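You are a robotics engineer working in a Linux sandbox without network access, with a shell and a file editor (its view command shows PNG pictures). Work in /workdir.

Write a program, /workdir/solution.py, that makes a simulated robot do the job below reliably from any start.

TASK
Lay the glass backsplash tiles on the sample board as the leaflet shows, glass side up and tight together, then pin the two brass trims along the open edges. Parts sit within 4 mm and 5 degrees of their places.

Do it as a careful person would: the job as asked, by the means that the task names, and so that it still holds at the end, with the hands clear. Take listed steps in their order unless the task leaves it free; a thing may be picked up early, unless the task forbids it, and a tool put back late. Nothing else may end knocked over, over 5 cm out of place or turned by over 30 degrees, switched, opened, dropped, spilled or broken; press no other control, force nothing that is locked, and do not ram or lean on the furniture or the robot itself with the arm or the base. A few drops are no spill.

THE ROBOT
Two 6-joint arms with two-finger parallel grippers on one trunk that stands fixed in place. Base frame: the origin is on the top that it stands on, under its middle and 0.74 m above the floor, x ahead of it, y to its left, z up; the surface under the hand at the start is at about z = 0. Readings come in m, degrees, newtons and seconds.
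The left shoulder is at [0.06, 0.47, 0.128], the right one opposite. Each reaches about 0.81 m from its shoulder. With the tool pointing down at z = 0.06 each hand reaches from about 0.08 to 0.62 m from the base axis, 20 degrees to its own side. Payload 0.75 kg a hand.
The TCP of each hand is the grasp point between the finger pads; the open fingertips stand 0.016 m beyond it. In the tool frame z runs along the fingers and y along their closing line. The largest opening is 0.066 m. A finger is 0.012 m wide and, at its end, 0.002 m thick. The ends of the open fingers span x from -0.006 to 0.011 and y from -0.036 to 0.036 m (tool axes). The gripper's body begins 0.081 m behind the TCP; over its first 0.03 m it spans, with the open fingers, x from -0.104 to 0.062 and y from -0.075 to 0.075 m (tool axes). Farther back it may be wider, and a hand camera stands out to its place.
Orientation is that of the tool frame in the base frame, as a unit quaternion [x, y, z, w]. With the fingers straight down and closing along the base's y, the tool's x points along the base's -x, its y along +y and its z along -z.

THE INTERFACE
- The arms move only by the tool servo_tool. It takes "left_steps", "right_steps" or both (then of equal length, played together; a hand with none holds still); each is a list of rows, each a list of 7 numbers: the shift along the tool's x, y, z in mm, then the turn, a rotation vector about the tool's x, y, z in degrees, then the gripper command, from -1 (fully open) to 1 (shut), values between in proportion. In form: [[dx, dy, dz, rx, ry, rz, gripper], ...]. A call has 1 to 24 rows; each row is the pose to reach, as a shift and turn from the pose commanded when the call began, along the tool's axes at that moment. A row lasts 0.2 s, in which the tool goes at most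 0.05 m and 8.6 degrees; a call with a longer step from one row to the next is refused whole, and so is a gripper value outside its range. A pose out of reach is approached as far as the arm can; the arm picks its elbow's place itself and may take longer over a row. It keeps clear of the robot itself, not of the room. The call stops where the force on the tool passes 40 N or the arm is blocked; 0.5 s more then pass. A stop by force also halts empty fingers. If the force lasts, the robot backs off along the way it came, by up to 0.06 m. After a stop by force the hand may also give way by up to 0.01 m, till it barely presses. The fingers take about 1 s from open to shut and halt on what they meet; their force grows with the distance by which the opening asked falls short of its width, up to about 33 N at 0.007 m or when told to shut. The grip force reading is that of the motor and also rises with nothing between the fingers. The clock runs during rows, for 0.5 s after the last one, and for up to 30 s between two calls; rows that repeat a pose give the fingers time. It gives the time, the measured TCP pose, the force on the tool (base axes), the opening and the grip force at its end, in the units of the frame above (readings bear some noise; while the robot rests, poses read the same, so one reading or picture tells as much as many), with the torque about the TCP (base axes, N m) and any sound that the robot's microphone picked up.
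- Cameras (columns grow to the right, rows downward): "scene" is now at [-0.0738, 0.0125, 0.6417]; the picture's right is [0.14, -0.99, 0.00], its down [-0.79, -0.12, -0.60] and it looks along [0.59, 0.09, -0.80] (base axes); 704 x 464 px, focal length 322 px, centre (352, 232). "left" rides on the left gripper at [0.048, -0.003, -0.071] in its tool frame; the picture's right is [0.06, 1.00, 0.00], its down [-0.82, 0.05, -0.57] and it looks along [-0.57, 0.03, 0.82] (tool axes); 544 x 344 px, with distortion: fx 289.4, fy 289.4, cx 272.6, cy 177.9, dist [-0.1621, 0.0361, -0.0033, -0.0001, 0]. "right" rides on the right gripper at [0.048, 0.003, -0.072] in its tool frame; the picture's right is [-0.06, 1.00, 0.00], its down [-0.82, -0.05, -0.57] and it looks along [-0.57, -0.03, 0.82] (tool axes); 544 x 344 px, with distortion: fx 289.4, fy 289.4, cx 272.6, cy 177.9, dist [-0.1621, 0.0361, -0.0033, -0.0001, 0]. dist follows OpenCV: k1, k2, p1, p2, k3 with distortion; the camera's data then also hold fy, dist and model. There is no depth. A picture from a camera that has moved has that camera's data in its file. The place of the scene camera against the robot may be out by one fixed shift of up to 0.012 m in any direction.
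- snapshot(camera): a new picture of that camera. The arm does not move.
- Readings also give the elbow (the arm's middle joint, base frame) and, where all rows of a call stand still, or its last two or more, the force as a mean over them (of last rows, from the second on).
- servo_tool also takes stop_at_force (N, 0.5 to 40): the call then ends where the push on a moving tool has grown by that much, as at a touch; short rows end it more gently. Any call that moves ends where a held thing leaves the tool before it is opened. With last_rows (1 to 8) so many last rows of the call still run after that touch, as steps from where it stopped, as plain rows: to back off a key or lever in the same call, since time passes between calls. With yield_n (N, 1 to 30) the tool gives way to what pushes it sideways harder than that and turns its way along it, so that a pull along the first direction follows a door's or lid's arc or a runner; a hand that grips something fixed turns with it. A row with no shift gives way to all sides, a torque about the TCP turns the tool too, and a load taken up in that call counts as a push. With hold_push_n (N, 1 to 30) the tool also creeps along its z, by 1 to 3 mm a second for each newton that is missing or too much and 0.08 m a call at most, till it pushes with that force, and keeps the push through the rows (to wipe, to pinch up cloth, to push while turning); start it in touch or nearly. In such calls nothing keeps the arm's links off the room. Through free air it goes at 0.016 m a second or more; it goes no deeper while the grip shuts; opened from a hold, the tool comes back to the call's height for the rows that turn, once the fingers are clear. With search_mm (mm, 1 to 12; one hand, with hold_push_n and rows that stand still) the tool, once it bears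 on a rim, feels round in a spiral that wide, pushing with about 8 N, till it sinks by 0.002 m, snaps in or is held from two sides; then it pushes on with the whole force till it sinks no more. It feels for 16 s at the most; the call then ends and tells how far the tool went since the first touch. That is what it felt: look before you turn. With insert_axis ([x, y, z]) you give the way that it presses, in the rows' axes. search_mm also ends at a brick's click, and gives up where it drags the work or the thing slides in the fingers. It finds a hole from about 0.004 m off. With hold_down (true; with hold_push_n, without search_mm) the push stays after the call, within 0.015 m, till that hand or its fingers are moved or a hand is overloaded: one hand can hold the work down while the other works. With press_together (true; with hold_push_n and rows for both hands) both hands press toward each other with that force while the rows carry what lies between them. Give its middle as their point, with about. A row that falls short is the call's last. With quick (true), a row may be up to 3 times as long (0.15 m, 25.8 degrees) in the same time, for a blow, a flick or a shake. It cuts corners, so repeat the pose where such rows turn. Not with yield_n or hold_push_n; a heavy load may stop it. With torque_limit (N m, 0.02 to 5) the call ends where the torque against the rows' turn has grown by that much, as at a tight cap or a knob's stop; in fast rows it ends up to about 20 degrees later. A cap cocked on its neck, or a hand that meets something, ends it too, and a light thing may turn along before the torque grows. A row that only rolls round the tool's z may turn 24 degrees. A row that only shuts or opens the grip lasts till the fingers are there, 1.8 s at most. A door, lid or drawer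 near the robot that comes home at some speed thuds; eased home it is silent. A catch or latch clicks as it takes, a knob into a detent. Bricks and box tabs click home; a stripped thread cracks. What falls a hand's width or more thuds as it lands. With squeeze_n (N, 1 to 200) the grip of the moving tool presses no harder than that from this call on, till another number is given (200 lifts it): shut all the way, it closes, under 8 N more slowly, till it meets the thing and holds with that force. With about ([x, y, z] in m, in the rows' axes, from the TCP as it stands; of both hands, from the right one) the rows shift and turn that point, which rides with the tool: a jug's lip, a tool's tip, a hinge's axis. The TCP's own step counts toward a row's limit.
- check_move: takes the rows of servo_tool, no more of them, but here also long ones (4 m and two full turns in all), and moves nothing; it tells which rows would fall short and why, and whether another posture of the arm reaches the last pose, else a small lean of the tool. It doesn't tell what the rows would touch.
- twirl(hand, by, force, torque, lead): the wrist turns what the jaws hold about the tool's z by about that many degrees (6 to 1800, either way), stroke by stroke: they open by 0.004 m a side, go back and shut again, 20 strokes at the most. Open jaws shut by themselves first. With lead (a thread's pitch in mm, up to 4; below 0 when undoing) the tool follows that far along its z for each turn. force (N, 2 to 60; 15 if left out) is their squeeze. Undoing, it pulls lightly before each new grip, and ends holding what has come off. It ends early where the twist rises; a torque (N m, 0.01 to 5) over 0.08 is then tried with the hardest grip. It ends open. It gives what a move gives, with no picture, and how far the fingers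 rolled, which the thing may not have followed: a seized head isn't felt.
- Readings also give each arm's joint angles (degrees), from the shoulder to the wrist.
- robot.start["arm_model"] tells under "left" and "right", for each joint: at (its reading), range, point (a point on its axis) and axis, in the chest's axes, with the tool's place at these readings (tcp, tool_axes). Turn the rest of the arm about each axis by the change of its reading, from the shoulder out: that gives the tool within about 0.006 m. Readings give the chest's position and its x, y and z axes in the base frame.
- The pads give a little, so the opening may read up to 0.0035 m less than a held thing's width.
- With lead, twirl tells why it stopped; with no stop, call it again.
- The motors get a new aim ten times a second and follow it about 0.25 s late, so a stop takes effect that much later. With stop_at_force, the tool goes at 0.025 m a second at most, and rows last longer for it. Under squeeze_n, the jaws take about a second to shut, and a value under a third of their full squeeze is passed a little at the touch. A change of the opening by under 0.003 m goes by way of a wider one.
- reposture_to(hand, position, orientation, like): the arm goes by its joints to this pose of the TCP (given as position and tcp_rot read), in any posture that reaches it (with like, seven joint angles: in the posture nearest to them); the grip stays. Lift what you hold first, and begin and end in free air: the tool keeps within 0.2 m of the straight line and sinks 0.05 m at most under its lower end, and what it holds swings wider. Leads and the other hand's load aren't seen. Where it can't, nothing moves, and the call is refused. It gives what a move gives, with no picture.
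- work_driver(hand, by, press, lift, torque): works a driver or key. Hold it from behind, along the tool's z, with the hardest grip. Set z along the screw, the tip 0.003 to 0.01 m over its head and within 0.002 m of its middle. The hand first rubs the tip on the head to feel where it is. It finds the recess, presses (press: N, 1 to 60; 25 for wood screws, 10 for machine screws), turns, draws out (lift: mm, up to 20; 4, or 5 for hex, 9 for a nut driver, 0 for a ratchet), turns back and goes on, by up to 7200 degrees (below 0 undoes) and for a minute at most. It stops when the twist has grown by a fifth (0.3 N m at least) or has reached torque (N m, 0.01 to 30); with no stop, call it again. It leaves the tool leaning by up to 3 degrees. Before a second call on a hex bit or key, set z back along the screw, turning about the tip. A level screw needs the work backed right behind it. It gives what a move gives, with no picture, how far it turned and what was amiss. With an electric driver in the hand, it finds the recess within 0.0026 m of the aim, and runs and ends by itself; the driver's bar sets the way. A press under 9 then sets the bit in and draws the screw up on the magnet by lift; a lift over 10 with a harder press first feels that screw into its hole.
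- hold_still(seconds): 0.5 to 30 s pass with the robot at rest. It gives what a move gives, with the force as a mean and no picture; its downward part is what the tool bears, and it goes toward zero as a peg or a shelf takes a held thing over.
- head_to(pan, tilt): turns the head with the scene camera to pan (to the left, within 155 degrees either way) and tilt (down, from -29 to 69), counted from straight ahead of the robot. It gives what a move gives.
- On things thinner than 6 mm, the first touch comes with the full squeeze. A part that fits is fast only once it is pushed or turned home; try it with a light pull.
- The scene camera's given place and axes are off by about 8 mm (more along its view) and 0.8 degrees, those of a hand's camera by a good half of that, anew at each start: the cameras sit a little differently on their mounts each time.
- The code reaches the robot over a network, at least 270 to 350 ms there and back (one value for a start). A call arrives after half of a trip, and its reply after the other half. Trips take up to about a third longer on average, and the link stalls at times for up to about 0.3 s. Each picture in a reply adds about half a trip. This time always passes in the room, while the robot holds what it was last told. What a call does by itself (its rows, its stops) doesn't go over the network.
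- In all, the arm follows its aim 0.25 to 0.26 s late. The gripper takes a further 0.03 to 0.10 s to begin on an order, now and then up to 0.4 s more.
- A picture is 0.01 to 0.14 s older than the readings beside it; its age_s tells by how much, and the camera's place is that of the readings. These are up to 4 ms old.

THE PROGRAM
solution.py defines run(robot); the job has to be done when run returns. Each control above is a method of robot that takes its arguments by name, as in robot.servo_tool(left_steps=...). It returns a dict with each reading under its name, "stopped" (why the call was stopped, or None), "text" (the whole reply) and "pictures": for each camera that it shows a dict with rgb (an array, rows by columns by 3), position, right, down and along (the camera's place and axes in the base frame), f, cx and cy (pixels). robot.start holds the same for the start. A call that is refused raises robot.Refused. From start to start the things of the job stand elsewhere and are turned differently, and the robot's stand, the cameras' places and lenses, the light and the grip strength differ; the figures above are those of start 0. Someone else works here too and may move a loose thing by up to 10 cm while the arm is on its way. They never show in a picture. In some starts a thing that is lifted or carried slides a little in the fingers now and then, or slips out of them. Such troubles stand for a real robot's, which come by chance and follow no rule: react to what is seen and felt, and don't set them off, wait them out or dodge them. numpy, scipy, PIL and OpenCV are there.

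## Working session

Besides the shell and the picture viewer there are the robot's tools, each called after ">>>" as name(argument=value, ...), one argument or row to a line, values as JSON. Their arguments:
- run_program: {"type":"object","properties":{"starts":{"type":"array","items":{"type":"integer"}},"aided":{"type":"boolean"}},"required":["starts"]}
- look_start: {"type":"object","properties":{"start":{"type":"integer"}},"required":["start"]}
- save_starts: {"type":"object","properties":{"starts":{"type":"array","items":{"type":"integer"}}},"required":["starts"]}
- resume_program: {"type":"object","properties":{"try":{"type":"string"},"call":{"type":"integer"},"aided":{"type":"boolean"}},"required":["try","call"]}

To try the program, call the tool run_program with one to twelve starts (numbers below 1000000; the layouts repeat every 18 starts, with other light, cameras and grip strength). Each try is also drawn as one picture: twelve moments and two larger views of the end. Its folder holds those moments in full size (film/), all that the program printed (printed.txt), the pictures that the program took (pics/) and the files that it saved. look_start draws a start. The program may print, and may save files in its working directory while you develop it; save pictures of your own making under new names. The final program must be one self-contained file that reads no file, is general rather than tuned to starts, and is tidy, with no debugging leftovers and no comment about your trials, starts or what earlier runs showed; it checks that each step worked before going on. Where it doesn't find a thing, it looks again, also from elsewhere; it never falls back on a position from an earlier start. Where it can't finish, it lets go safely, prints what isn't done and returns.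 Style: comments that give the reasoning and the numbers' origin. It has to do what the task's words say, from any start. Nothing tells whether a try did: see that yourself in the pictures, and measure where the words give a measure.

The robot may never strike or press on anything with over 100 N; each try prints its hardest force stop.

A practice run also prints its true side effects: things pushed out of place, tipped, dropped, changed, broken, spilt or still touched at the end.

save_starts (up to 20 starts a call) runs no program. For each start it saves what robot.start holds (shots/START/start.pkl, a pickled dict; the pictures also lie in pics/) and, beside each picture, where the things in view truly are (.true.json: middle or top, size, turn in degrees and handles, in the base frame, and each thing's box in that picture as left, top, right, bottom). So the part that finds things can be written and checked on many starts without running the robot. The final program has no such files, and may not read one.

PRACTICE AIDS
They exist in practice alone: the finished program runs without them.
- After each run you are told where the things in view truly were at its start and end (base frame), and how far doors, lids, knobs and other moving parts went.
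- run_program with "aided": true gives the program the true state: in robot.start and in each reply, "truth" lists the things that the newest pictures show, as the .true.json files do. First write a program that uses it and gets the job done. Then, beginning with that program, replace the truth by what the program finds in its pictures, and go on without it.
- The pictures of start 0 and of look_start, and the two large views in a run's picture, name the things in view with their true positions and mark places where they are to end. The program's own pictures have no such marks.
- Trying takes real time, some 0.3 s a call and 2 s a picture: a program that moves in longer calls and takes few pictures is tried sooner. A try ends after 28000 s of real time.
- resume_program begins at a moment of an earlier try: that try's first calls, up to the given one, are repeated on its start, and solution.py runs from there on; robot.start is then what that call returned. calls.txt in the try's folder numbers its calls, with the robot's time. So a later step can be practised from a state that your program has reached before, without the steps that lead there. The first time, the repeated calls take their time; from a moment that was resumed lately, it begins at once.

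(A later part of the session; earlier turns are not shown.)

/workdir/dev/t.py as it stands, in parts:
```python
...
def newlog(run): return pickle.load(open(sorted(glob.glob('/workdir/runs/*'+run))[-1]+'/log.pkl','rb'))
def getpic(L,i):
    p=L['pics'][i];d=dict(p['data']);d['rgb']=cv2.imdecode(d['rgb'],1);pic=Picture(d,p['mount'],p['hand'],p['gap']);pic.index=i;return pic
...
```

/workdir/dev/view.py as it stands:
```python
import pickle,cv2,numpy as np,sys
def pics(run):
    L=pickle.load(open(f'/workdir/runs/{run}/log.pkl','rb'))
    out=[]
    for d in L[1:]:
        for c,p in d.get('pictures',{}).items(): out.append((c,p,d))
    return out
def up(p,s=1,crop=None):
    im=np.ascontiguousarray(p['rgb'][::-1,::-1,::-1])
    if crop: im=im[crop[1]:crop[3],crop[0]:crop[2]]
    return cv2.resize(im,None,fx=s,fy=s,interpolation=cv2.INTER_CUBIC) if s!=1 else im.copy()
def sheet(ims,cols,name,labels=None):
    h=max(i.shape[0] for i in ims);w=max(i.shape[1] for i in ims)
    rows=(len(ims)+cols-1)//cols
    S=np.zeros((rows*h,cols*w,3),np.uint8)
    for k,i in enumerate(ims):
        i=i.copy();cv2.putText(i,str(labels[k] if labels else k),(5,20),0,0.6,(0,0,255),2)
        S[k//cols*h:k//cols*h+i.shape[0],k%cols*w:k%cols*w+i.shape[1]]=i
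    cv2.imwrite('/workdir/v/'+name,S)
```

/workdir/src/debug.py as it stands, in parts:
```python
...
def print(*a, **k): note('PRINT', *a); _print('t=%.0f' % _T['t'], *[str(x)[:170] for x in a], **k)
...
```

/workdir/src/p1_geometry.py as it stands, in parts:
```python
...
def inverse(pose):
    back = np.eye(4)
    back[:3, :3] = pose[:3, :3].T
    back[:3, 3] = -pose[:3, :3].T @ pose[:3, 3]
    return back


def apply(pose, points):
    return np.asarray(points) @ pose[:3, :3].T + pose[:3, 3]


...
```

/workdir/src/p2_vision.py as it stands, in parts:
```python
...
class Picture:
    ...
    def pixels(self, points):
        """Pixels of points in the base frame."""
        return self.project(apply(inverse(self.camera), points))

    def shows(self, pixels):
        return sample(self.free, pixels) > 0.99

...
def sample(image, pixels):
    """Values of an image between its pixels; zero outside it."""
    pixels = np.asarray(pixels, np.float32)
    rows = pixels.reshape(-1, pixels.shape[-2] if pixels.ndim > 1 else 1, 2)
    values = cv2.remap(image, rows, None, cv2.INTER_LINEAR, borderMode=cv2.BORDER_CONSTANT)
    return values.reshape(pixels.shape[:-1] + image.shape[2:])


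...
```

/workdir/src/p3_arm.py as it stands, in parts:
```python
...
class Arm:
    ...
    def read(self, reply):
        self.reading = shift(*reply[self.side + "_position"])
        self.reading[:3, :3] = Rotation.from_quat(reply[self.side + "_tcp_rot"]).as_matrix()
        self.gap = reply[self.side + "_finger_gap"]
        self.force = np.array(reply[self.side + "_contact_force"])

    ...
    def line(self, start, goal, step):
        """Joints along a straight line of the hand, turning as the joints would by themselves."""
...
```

```bash
cd /workdir && ls runs | tail -12; ls runs/012_start2; cat runs/012_start2/printed.txt; cat runs/012_start2/notes.txt | cut -c1-220 | head -30; cat dev/t.py
```

```text
007_start4
008_start29
008_start4
009_start4
010_start4
011_start4
012_start0
012_start10
012_start15
012_start2
012_start3
012_start6
calls.txt
film
film.png
log.pkl
notes.txt
pics
printed.txt
saves.pkl
solution.py
t=145 Trouble: the left arm stopped in row 2 (left hand): the force on the tool passed its limit at 43 N (the readings are from after the stop); the commanded pose is now the m
t=205 Trouble: the left arm stopped in row 2 (left hand): the force on the tool passed its limit at 44 N (the readings are from after the stop); the commanded pose is now the m
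t=260 Trouble: the left arm stopped in row 7 (left hand): the force on the tool passed its limit at 40 N (the readings are from after the stop); the commanded pose is now the m
t=321 Trouble: the left arm stopped in row 8 (left hand): the force on the tool passed its limit at 40 N (the readings are from after the stop); the commanded pose is now the m
t=395 Trouble: the left arm stopped in row 2 (left hand): the force on the tool passed its limit at 43 N (the readings are from after the stop); the commanded pose is now the m
t=395 Not done, because the left arm stopped in row 2 (left hand): the force on the tool passed its limit at 43 N (the readings are from after the stop); the commanded pose is  green tile, green tile, green half tile, blue mosaic strip, blue mosaic strip, white half tile, white tile, white tile, green tile, teal tile, teal half tile, short brass
calls 137 pics 58 sim s 398.6 cpu 140
6 t=13 p2 locate_board [368.5   6.2  22.5  -5.    0.6 -92.9]
32 t=75 p14 calibrate [-1.8  0.7 -0.8  4.4  0.3 -3.7  0.5  0.3 -0.7 -0.9  1.6 -2.1] [382.   12.2  20.   -0.   -0.  -91.3]
32 t=75 p14 insist SAVE _w 
55 t=145 p23 [stopped: stopped in row 2 (left hand): the force on the tool passed its limit at 43 N (the readings are from after the stop); the commanded pose is now the measured one]
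55 t=145 p23 PRINT Trouble: the left arm stopped in row 2 (left hand): the force on the tool passed its limit at 43 N (the readings are from after the stop); the commanded pose is now the measured one
76 t=205 p32 [stopped: stopped in row 2 (left hand): the force on the tool passed its limit at 44 N (the readings are from after the stop); the commanded pose is now the measured one]
76 t=205 p32 PRINT Trouble: the left arm stopped in row 2 (left hand): the force on the tool passed its limit at 44 N (the readings are from after the stop); the commanded pose is now the measured one
95 t=260 p40 [stopped: stopped in row 7 (left hand): the force on the tool passed its limit at 40 N (the readings are from after the stop); the commanded pose is now the measured one]
95 t=260 p40 PRINT Trouble: the left arm stopped in row 7 (left hand): the force on the tool passed its limit at 40 N (the readings are from after the stop); the commanded pose is now the measured one
114 t=321 p48 [stopped: stopped in row 8 (left hand): the force on the tool passed its limit at 40 N (the readings are from after the stop); the commanded pose is now the measured one]
114 t=321 p48 PRINT Trouble: the left arm stopped in row 8 (left hand): the force on the tool passed its limit at 40 N (the readings are from after the stop); the commanded pose is now the measured one
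135 t=395 p57 [stopped: stopped in row 2 (left hand): the force on the tool passed its limit at 43 N (the readings are from after the stop); the commanded pose is now the measured one]
135 t=395 p57 PRINT Trouble: the left arm stopped in row 2 (left hand): the force on the tool passed its limit at 43 N (the readings are from after the stop); the commanded pose is now the measured one
135 t=395 p57 PRINT Not done, because the left arm stopped in row 2 (left hand): the force on the tool passed its limit at 43 N (the readings are from after the stop); the commanded pose is now the measured one: green ti
# common test imports: the real sources + loaders
import glob,pickle,json,time,sys,os
for f in sorted(glob.glob('/workdir/src/p?_*.py')): exec(compile(open(f).read(),f,'exec'))
sys.path.insert(0,'/workdir/dev')
from view import sheet
np.set_printoptions(precision=2,suppress=True,linewidth=200)
U=np.array([1e3]*3+[1/DEG]*3)
def old(run):
    L=pickle.load(open(f'/workdir/runs/{run}/log.pkl','rb'));out=[];last=L[0];th={};hist=[]
    for d in L:
        if 'left_position' in d: last=d;hist.append(d)
        for t in d.get('truth',[]) or []:
            key=t['name']
            if key.endswith('tile') or 'strip' in key: key=key+str(t['centre'])
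            th[key]=t
        for c,p in d.get('pictures',{}).items():
            if c!='scene': out.append(dict(h=c,p=p,r=last,th=dict(th),tag=d['tag'],hist=list(hist[-6:])))
    return out
def readhand(h,p): return frame(np.array([p['right'],p['down'],p['along']]).T,p['position'])@inverse(given_mount(h))
def upim(pic,s=1):
    im=np.ascontiguousarray(pic.data['rgb'][::-1,::-1,::-1]);return cv2.resize(im,None,fx=s,fy=s,interpolation=cv2.INTER_CUBIC) if s!=1 else im
def dots(im,pic,shape,pose,col=(0,0,255),s=1,covers=()):
    o=Outline(pic,shape,pose,covers)
    for u in o.pixels: cv2.circle(im,tuple(np.round(((pic.size-1-u+.5)*s-.5)*16).astype(int)),12 if s==1 else 20,col,-1,cv2.LINE_AA,4)
    return im
def classim(pic):
    cols=dict(grey=(128,128,128),wood=(40,80,130),tray=(110,70,30),green=(0,255,0),teal=(200,200,0),blue=(255,0,0),white=(255,255,255),yellow=(0,230,255))
    im=sum(pic.colours[k][...,None]*np.array(c) for k,c in cols.items())*pic.free[...,None]
    return np.ascontiguousarray(np.clip(im,0,255).astype(np.uint8)[::-1,::-1])
def truepose(t,z=None): return shift(*t['centre'][:2],t['centre'][2] if z is None else z)@turn(2,t['yaw']*DEG)
def findmount(h,p,gap):
    mount=given_mount(h);pic=Picture(p,mount,np.eye(4),gap);pic.free[4:-4,4:-4]=1
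    cov=adjoint(mount)@spread(4,4,5.5,.3,.3,.3)@adjoint(mount).T
    f=fit_shape(pic,finger_shape(gap),np.eye(4),cov);return inverse(f.pose)@mount,f
def newlog(run): return pickle.load(open(sorted(glob.glob('/workdir/runs/*'+run))[-1]+'/log.pkl','rb'))
def getpic(L,i):
    p=L['pics'][i];d=dict(p['data']);d['rgb']=cv2.imdecode(d['rgb'],1);pic=Picture(d,p['mount'],p['hand'],p['gap']);pic.index=i;return pic
def bundle(items,build,p0,names,iters=4,prior=3.0):
    "items: [pic,pose,covers]; build(params mm)->Shape with a fixed edge layout"
    p=np.array(p0,float)
    for it in range(iters):
        A=np.eye(len(p))/prior**2;b=-(p-p0)/prior**2;rs=[]
        for item in items:
            pic,pose,covers=item;sh=build(p);f=fit_shape(pic,sh,pose,spread(2,1),covers);item[1]=f.pose
            if f.support<.7: continue
            o=Outline(pic,sh,f.pose,covers);st,off=o.strengths(4);best=(st*np.exp(-.5*(off/1.5)**2)).argmax(1);i=np.arange(len(best));st,miss=st[i,best],off[i,best]
            w=st/(1+(miss/.7)**2)**2/.35**2*np.minimum(1,4/np.bincount(o.which)[o.which]);J=[]
            for k in range(len(p)):
                q=p.copy();q[k]+=.002;o2=Outline(pic,build(q),f.pose,covers)
                J.append(np.sum((o2.pixels-o.pixels)*o.outward,1)/.002 if len(o2.pixels)==len(o.pixels) else 0*miss)
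            J=np.array(J).T;J[np.abs(J)>20]=0;J=np.c_[J,np.ones(len(J))][:,:len(p)];S=o.slopes;N=np.linalg.inv(S.T@(S*w[:,None])+np.linalg.inv(spread(5,2)));K=J.T@(S*w[:,None])
            A+=J.T@(J*w[:,None])-K@N@K.T;b+=J.T@(w*miss)-K@N@(S.T@(w*miss));rs.append(f.support)
        p+=np.linalg.solve(A,b);print(it,len(rs),'support %.3f'%np.mean(rs))
    print(' '.join('%s=%.2f(%.2f)'%x for x in zip(names,p,np.sqrt(np.diag(np.linalg.inv(A))))));return p
```

```bash
cd /workdir && export OMP_NUM_THREADS=1 && python3 - <<'E'
exec(open('dev/t.py').read())
L=newlog('012_start2')
for c in L['calls']:
    r=c['reply']
    if 'left_position' in r and 48<=c['n']<=58 or (r.get('stopped')):
        print(c['n'],c['where'][-30:],r['time_s'],r['left_position'],r['left_contact_force'],r['left_joint angles'],r['left_elbow'],len(c['args'].get('left_steps',[])),(r.get('stopped') or '')[:30])
E
python3 dev/show.py 012_start2 18:24 3 0.8 nodots
```

```text
48 urvey>search>look>go>move>play 126.5 [0.2911, 0.463, 0.1651] [0.8, -0.4, -0.3] [-2.1, -23.7, 0.0, 125.7, 4.5, 77.1, -3.9] [-0.0058, 0.4692, 0.4293] 0 
50 urvey>search>look>go>move>play 132.2 [0.2909, 0.4631, 0.1652] [2.0, 0.3, -0.9] [-2.1, -23.7, 0.0, 125.7, 4.5, 77.1, -3.9] [-0.0058, 0.4692, 0.4293] 0 
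52 arch>look>go>park>go>move>play 137.7 [0.2908, 0.4632, 0.1653] [1.2, -0.2, -0.4] [-2.1, -23.7, 0.0, 125.7, 4.5, 77.2, -3.9] [-0.0058, 0.4692, 0.4293] 0 
53 urvey>search>look>go>move>play 140.2 [0.3103, 0.5565, 0.1965] [-6.9, -28.9, -3.1] [-24.4, -7.0, 0.0, 105.9, 7.1, 97.3, -0.9] [0.0798, 0.479, 0.432] 8 
55 urvey>search>look>go>move>play 144.8 [0.3167, 0.5568, 0.1951] [6.8, 2.3, 2.8] [-24.0, -5.4, 0.0, 104.5, 7.3, 97.7, 2.1] [0.0889, 0.4814, 0.4329] 11 stopped in row 2 (left hand): 
56 urvey>search>look>go>move>play 148.3 [0.3, 0.2904, 0.1919] [-1.1, 0.1, -0.2] [34.5, -1.0, 0.0, 99.6, 3.6, 96.4, -2.7] [0.1046, 0.4423, 0.4305] 13 
58 urvey>search>look>go>move>play 154.4 [0.4477, 0.2967, 0.1954] [7.2, -3.0, 2.5] [22.1, 24.2, 0.0, 63.8, 4.5, 107.3, -3.9] [0.2248, 0.4014, 0.3772] 9 
76 urvey>search>look>go>move>play 205.1 [0.3238, 0.558, 0.1956] [2.9, -3.2, 2.9] [-23.3, -4.2, 0.0, 103.0, 6.9, 97.8, 2.8] [0.094, 0.4867, 0.4302] 11 stopped in row 2 (left hand): 
95 urvey>search>look>go>move>play 259.9 [0.3084, 0.5605, 0.1885] [5.2, 0.0, 3.8] [-23.7, -8.2, 0.0, 108.1, 5.0, 94.0, -3.2] [0.0718, 0.4768, 0.4287] 8 stopped in row 7 (left hand): 
114 urvey>search>look>go>move>play 320.7 [0.3098, 0.5565, 0.1948] [0.1, 0.7, 0.7] [-24.5, -7.2, 0.0, 106.3, 7.2, 96.8, -1.3] [0.0795, 0.4807, 0.4306] 8 stopped in row 8 (left hand): 
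135 urvey>search>look>go>move>play 394.6 [0.3167, 0.556, 0.191] [7.8, -0.3, 3.7] [-24.0, -5.0, 0.0, 105.0, 7.6, 97.3, 1.2] [0.0903, 0.4839, 0.4328] 11 stopped in row 2 (left hand): 
```

View /workdir/runs/012_start2/film.png

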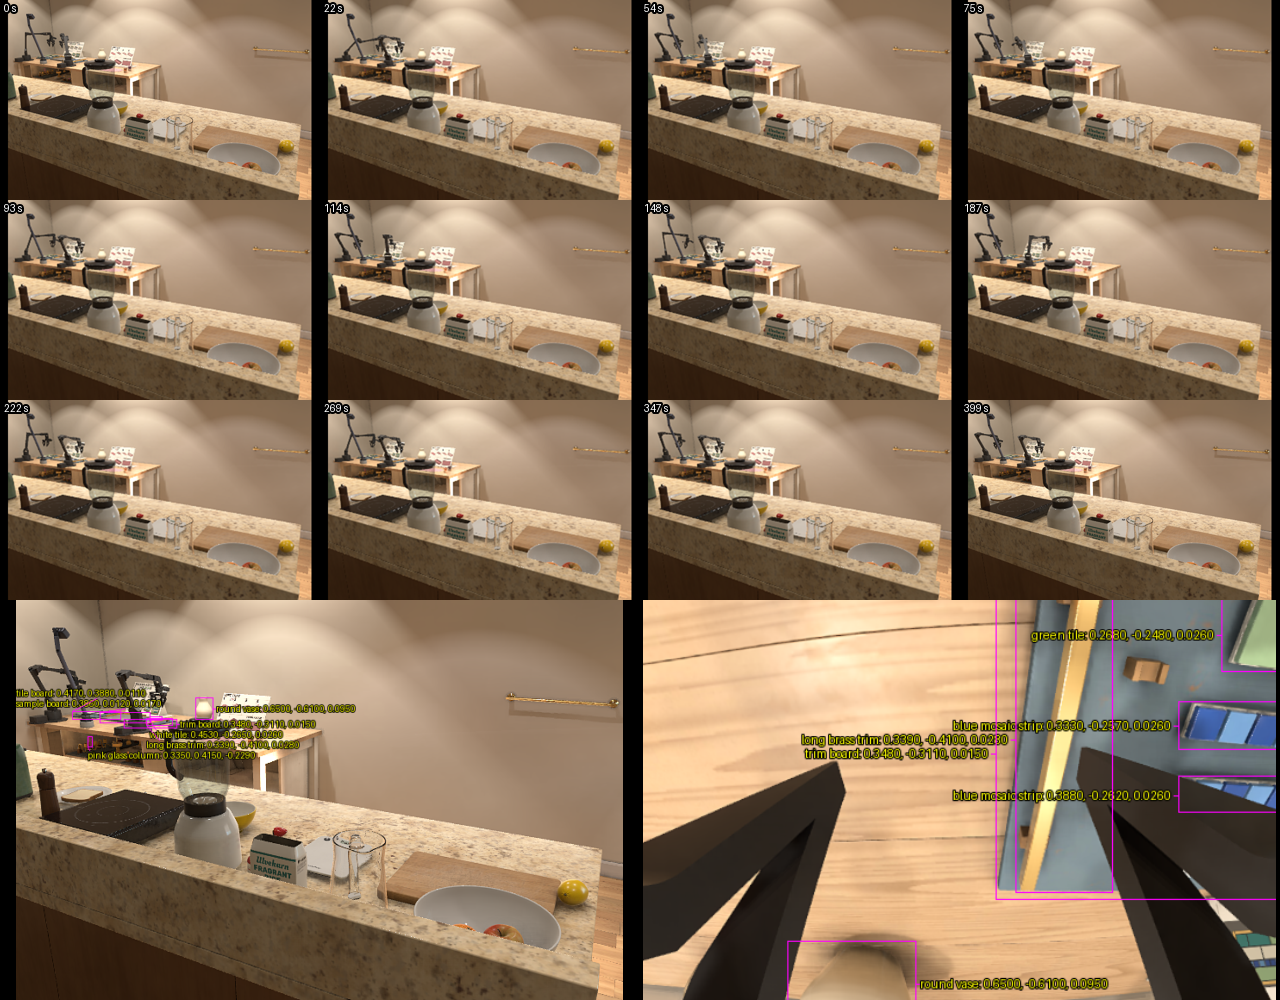

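```bash
cd /workdir && export OMP_NUM_THREADS=1 && python3 dev/show.py 012_start2 22,23,17,18 2 1 nodots
```

```text
(no output)
```

View /workdir/v/a.png

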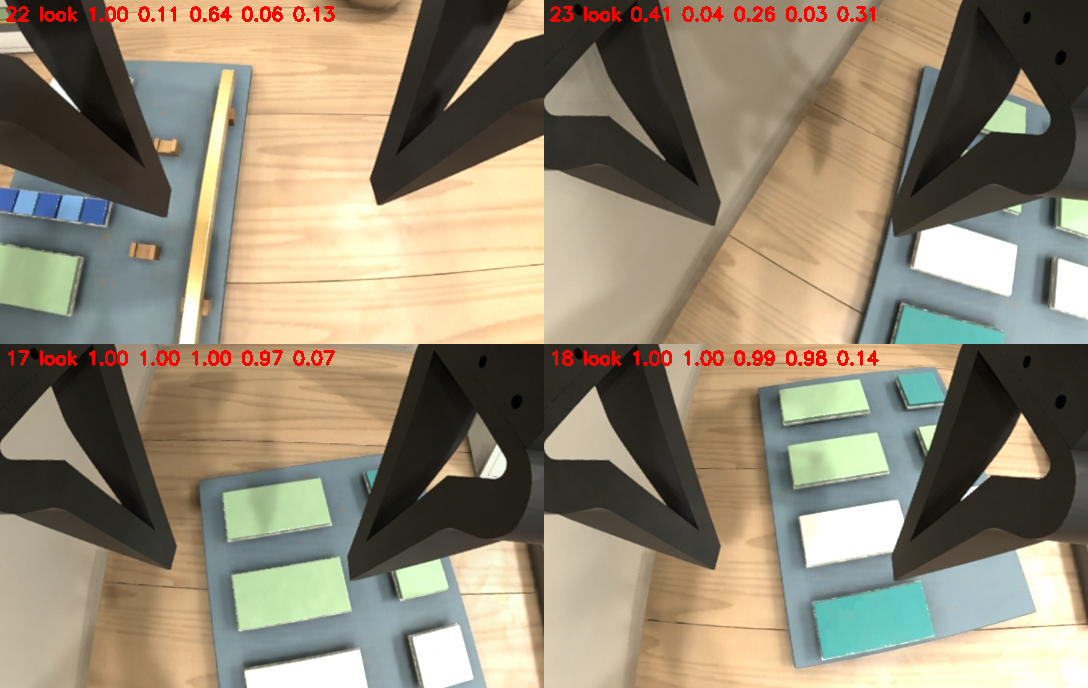

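```bash
cd /workdir && export OMP_NUM_THREADS=1 && cat > dev/mosaic.py <<'E'
# mosaic.py RUN... : plan-view mosaic at z=0 from pictures of survey
exec(open('/workdir/dev/t.py').read())
ims=[];labs=[]
for run in sys.argv[1:]:
    L=newlog(run);c=0.003
    X,Y=np.meshgrid(np.arange(0.85,-0.1,-c),np.arange(0.9,-0.9,-c),indexing='ij');P=np.dstack([X,Y,0*X])
    acc=np.zeros(P.shape);best=np.full(X.shape,9.)
    for i,p in enumerate(L['pics']):
        if 'survey' not in p['where'] and i>2: continue
        pic=getpic(L,i);px=pic.pixels(P).astype(np.float32);ok=pic.shows(px)&(apply(inverse(pic.camera),P)[...,2]>0.02);d=np.linalg.norm(P-pic.camera[:3,3],axis=2)
        m=ok&(d<best);best[m]=d[m];acc[m]=sample(pic.rgb,px)[m]
    im=np.ascontiguousarray(acc[...,::-1].astype(np.uint8))
    for y in np.arange(-.8,.81,.1): cv2.line(im,(int((.9-y)/c),0),(int((.9-y)/c),400),(0,0,255) if abs(abs(y)-.6)<.01 else (90,90,90),1)
    for x in np.arange(0,.81,.2): cv2.line(im,(0,int((.85-x)/c)),(600,int((.85-x)/c)),(90,90,90),1)
    ims.append(im);labs.append(run)
sheet(ims,2,'a.png',labs)
E
python3 dev/mosaic.py 012_start{0,2,3,6,10,15} && echo ok
```

```text
ok
```

View /workdir/v/a.png

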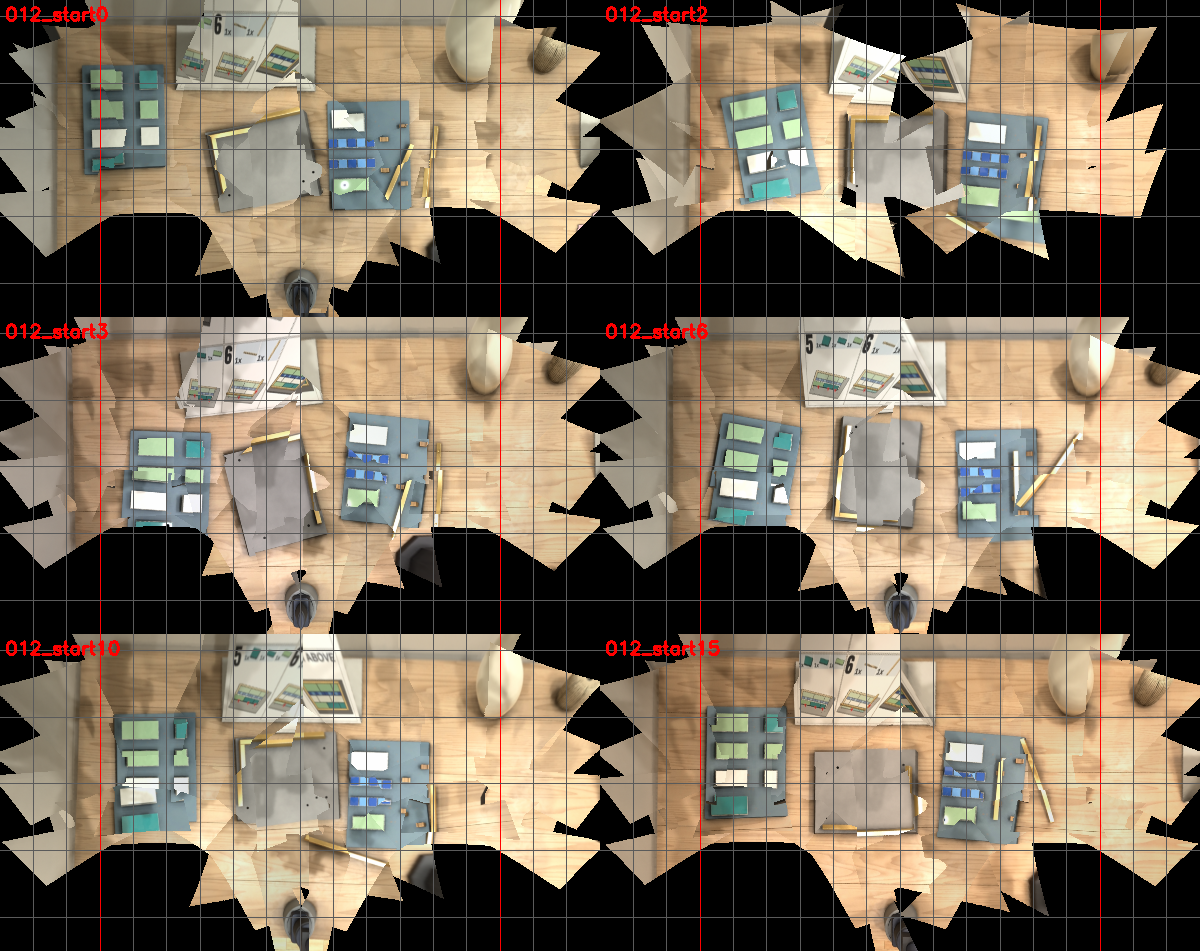

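```bash
cd /workdir && cut -c1-330 runs/012_start15/notes.txt | head -40
```

```text
6 t=13 p2 locate_board [371.1 109.5  19.5   0.3   0.7  92.1]
32 t=74 p14 calibrate [-0.6  0.3 -0.5  0.6 -0.3  2.   0.   0.   0.  -1.   0.2 -3. ] [371.3 101.4  20.    0.    0.   89.3]
32 t=74 p14 insist SAVE _w 
79 t=207 p35 survey green half  [506 383  14] | short brass [ 386 -295   31] | white half  [416 388  22] | teal tile [339 509  18] | white tile [418 509  24] | green tile [500 507  26] | green tile [580 506  24] | teal half t [580 390  18] | long brass  [ 407 -418   20] | blue mosaic [ 435 -192   15] | white tile [ 500 -198   20
79 t=207 p35 insist SAVE _w 
87 t=229 p37 pick True left green tile [498. 508.  23.] lean 0 gap 48.6
92 t=245 p38 lower [ 0.2  0.1  1.2  0.3  0.2 -0.6]
99 t=263 p39 push green tile [0. 1. 0.] 14.0
101 t=265 p40 inspect green tile [-1.3 -1.6 -4.4  0.2 -0.4  1.3]
103 t=268 p41 follow_board FAILED
105 t=271 p42 locate_board [372.1 100.7  18.7  -0.4  -1.7  90.1]
112 t=288 p42 push green tile [0. 1. 0.] 1.6
115 t=292 p43 inspect green tile [ 0.9 -2.2 -0.5 -0.  -0.1  0.9]
123 t=310 p44 push green tile [0. 1. 0.] 2.2
125 t=312 p45 inspect green tile [ 0.4 -1.7 -0.3 -0.  -0.1  1.5]
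125 t=312 p45 insist SAVE tile green tile
134 t=334 p47 pick True left green tile [578. 504.  22.] lean 0 gap 48.8
135 t=337 p47 [stopped: stopped in row 9 (left hand): the held thing left the tool; the commanded pose is now the measured one]
135 t=337 p47 PRINT Trouble: the left arm stopped in row 9 (left hand): the held thing left the tool; the commanded pose is now the measured one
138 t=342 p48 locate_board [372.6 103.   19.4  -0.6  -0.5  89.7]
145 t=366 p51 look_for short brass [ 386 -295   31] | white tile [418 509  24] | long brass  [ 407 -418   20] | blue mosaic [ 435 -192   15] | white tile [ 500 -198   20] | blue mosaic [ 370 -186   12] | green tile [ 312 -184   23] | green half  [498 387  24] | green tile [285  -2   9] | green tile [536 440  20] | white half  [4
154 t=388 p54 [stopped: stopped in row 3 (left hand): the force on the tool passed its limit at 43 N (the readings are from after the stop); the commanded pose is now the measured one]
154 t=388 p54 PRINT Trouble: the left arm stopped in row 3 (left hand): the force on the tool passed its limit at 43 N (the readings are from after the stop); the commanded pose is now the measured one
161 t=400 p56 [stopped: stopped in row 4 (left hand): the force on the tool passed its limit at 42 N (the readings are from after the stop); the commanded pose is now the measured one]
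161 t=400 p56 PRINT Trouble: the left arm stopped in row 4 (left hand): the force on the tool passed its limit at 42 N (the readings are from after the stop); the commanded pose is now the measured one
169 t=413 p58 [stopped: stopped in row 2 (left hand): the force on the tool passed its limit at 54 N (the readings are from after the stop); the commanded pose is now the measured one]
169 t=413 p58 PRINT Trouble: the left arm stopped in row 2 (left hand): the force on the tool passed its limit at 54 N (the readings are from after the stop); the commanded pose is now the measured one
176 t=425 p60 [stopped: stopped in row 4 (left hand): the force on the tool passed its limit at 40 N (the readings are from after the stop); the commanded pose is now the measured one]
176 t=425 p60 PRINT Trouble: the left arm stopped in row 4 (left hand): the force on the tool passed its limit at 40 N (the readings are from after the stop); the commanded pose is now the measured one
176 t=425 p60 PRINT Not done, because the left arm stopped in row 4 (left hand): the force on the tool passed its limit at 40 N (the readings are from after the stop); the commanded pose is now the measured one: green tile, green half tile, blue mosaic strip, blue mosaic strip, white half tile, white tile, white tile, green tile
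```

```bash
cd /workdir && export OMP_NUM_THREADS=1 && python3 dev/show.py 012_start15 36,37,38,39,40,41,43,45,47,49,53,54 3 0.8 && echo ok
```

```text
ok
```

View /workdir/v/a.png

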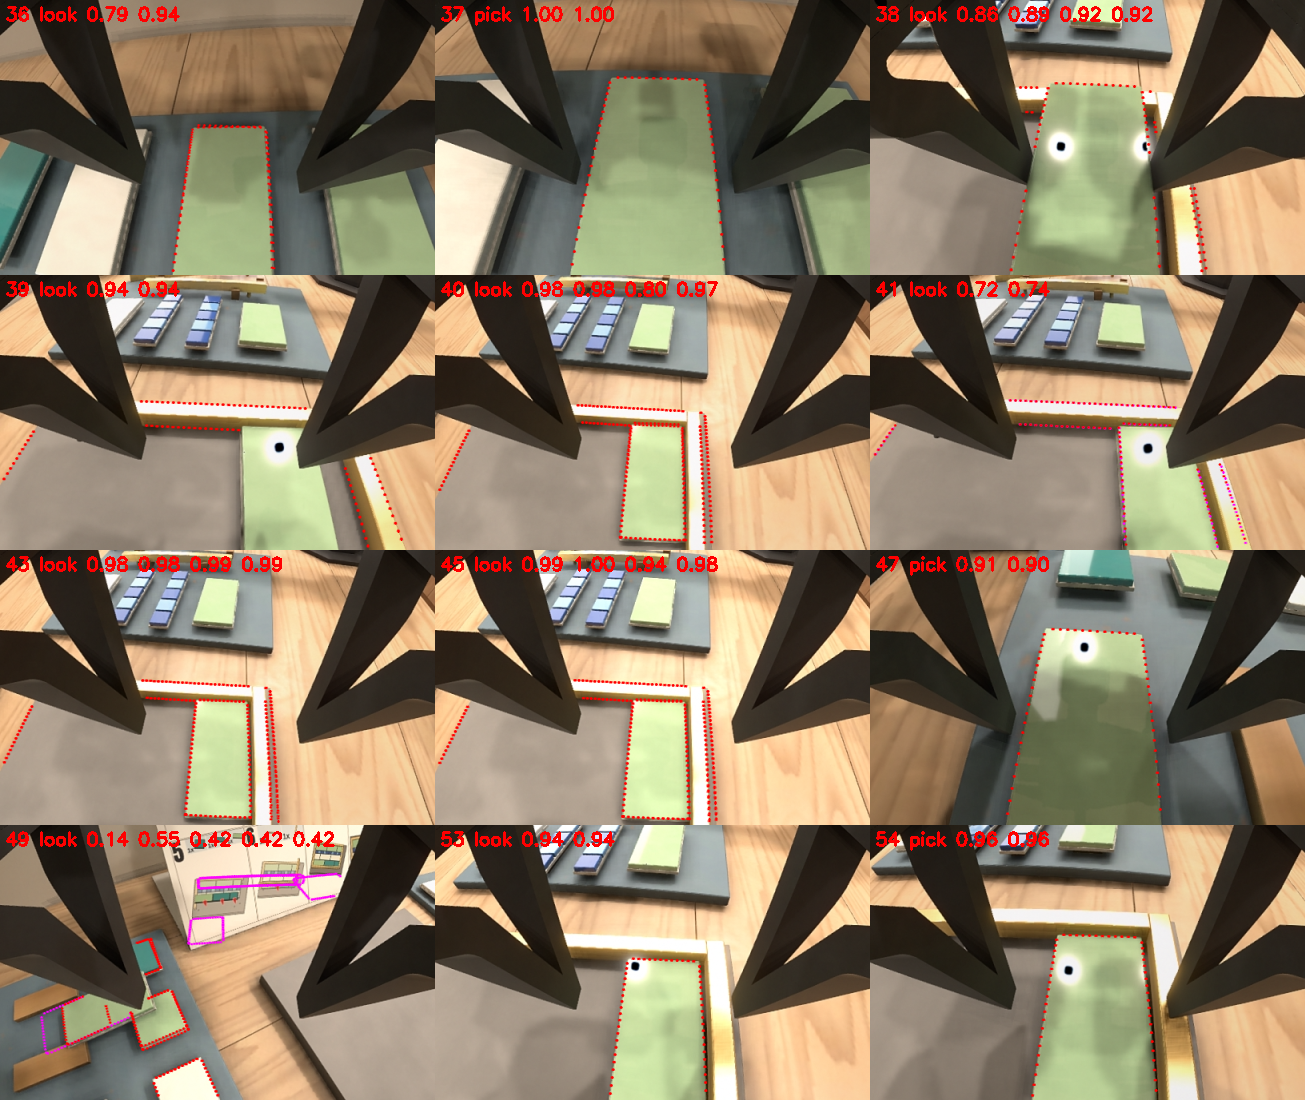

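```bash
cd /workdir && export OMP_NUM_THREADS=1 && cat > dev/zoom.py <<'E'
# zoom.py RUN:idx:x:y:w:h ...  (coordinates in the upright picture) scale 
exec(open('/workdir/dev/t.py').read())
ims=[];labs=[];C={}
s=float(os.environ.get('S',4));cols=int(os.environ.get('C',2))
for a in sys.argv[1:]:
    run,i,x,y,w,h=a.split(':');i,x,y,w,h=map(int,(i,x,y,w,h))
    if run not in C: C[run]=newlog(run)
    p=C[run]['pics'][i];im=np.ascontiguousarray(cv2.imdecode(p['data']['rgb'],1)[::-1,::-1,::-1])
    ims.append(cv2.resize(im[y:y+h,x:x+w],None,fx=s,fy=s,interpolation=cv2.INTER_CUBIC));labs.append(a)
sheet(ims,cols,'a.png',labs)
E
python3 dev/zoom.py 012_start15:40:210:150:160:130 012_start15:40:210:214:160:130 012_start15:36:40:130:160:130 012_start15:47:90:0:160:130 && python3 - <<'E'
exec(open('/workdir/dev/t.py').read())
L=newlog('012_start15')
for i in (40,43,45):
    T=L['pics'][i]['truth'];b=[t for t in T if t['name']=='sample board'][0]
    for t in T:
        if t['name']=='green tile' and t['centre'][0]<.35 and t['centre'][1]>-.05: print(t, b)
E
```

```text
{'name': 'green tile', 'centre': [0.295, 0.021, 0.024], 'size': [0.1, 0.05, 0.008], 'yaw': 92.0, 'tilt': 0, 'foot_top_z': [0.02, 0.028]} {'name': 'sample board', 'centre': [0.371, 0.106, 0.017], 'size': [0.31, 0.245, 0.034], 'yaw': 90.0, 'tilt': 0, 'foot_top_z': [0.0, 0.034]}
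{'name': 'green tile', 'centre': [0.295, 0.021, 0.024], 'size': [0.1, 0.05, 0.008], 'yaw': 92.0, 'tilt': 0, 'foot_top_z': [0.02, 0.028]} {'name': 'sample board', 'centre': [0.371, 0.106, 0.017], 'size': [0.31, 0.245, 0.034], 'yaw': 90.0, 'tilt': 0, 'foot_top_z': [0.0, 0.034]}
{'name': 'green tile', 'centre': [0.295, 0.021, 0.024], 'size': [0.1, 0.05, 0.008], 'yaw': 92.0, 'tilt': 0, 'foot_top_z': [0.02, 0.028]} {'name': 'sample board', 'centre': [0.371, 0.106, 0.017], 'size': [0.31, 0.245, 0.034], 'yaw': 90.0, 'tilt': 0, 'foot_top_z': [0.0, 0.034]}
```

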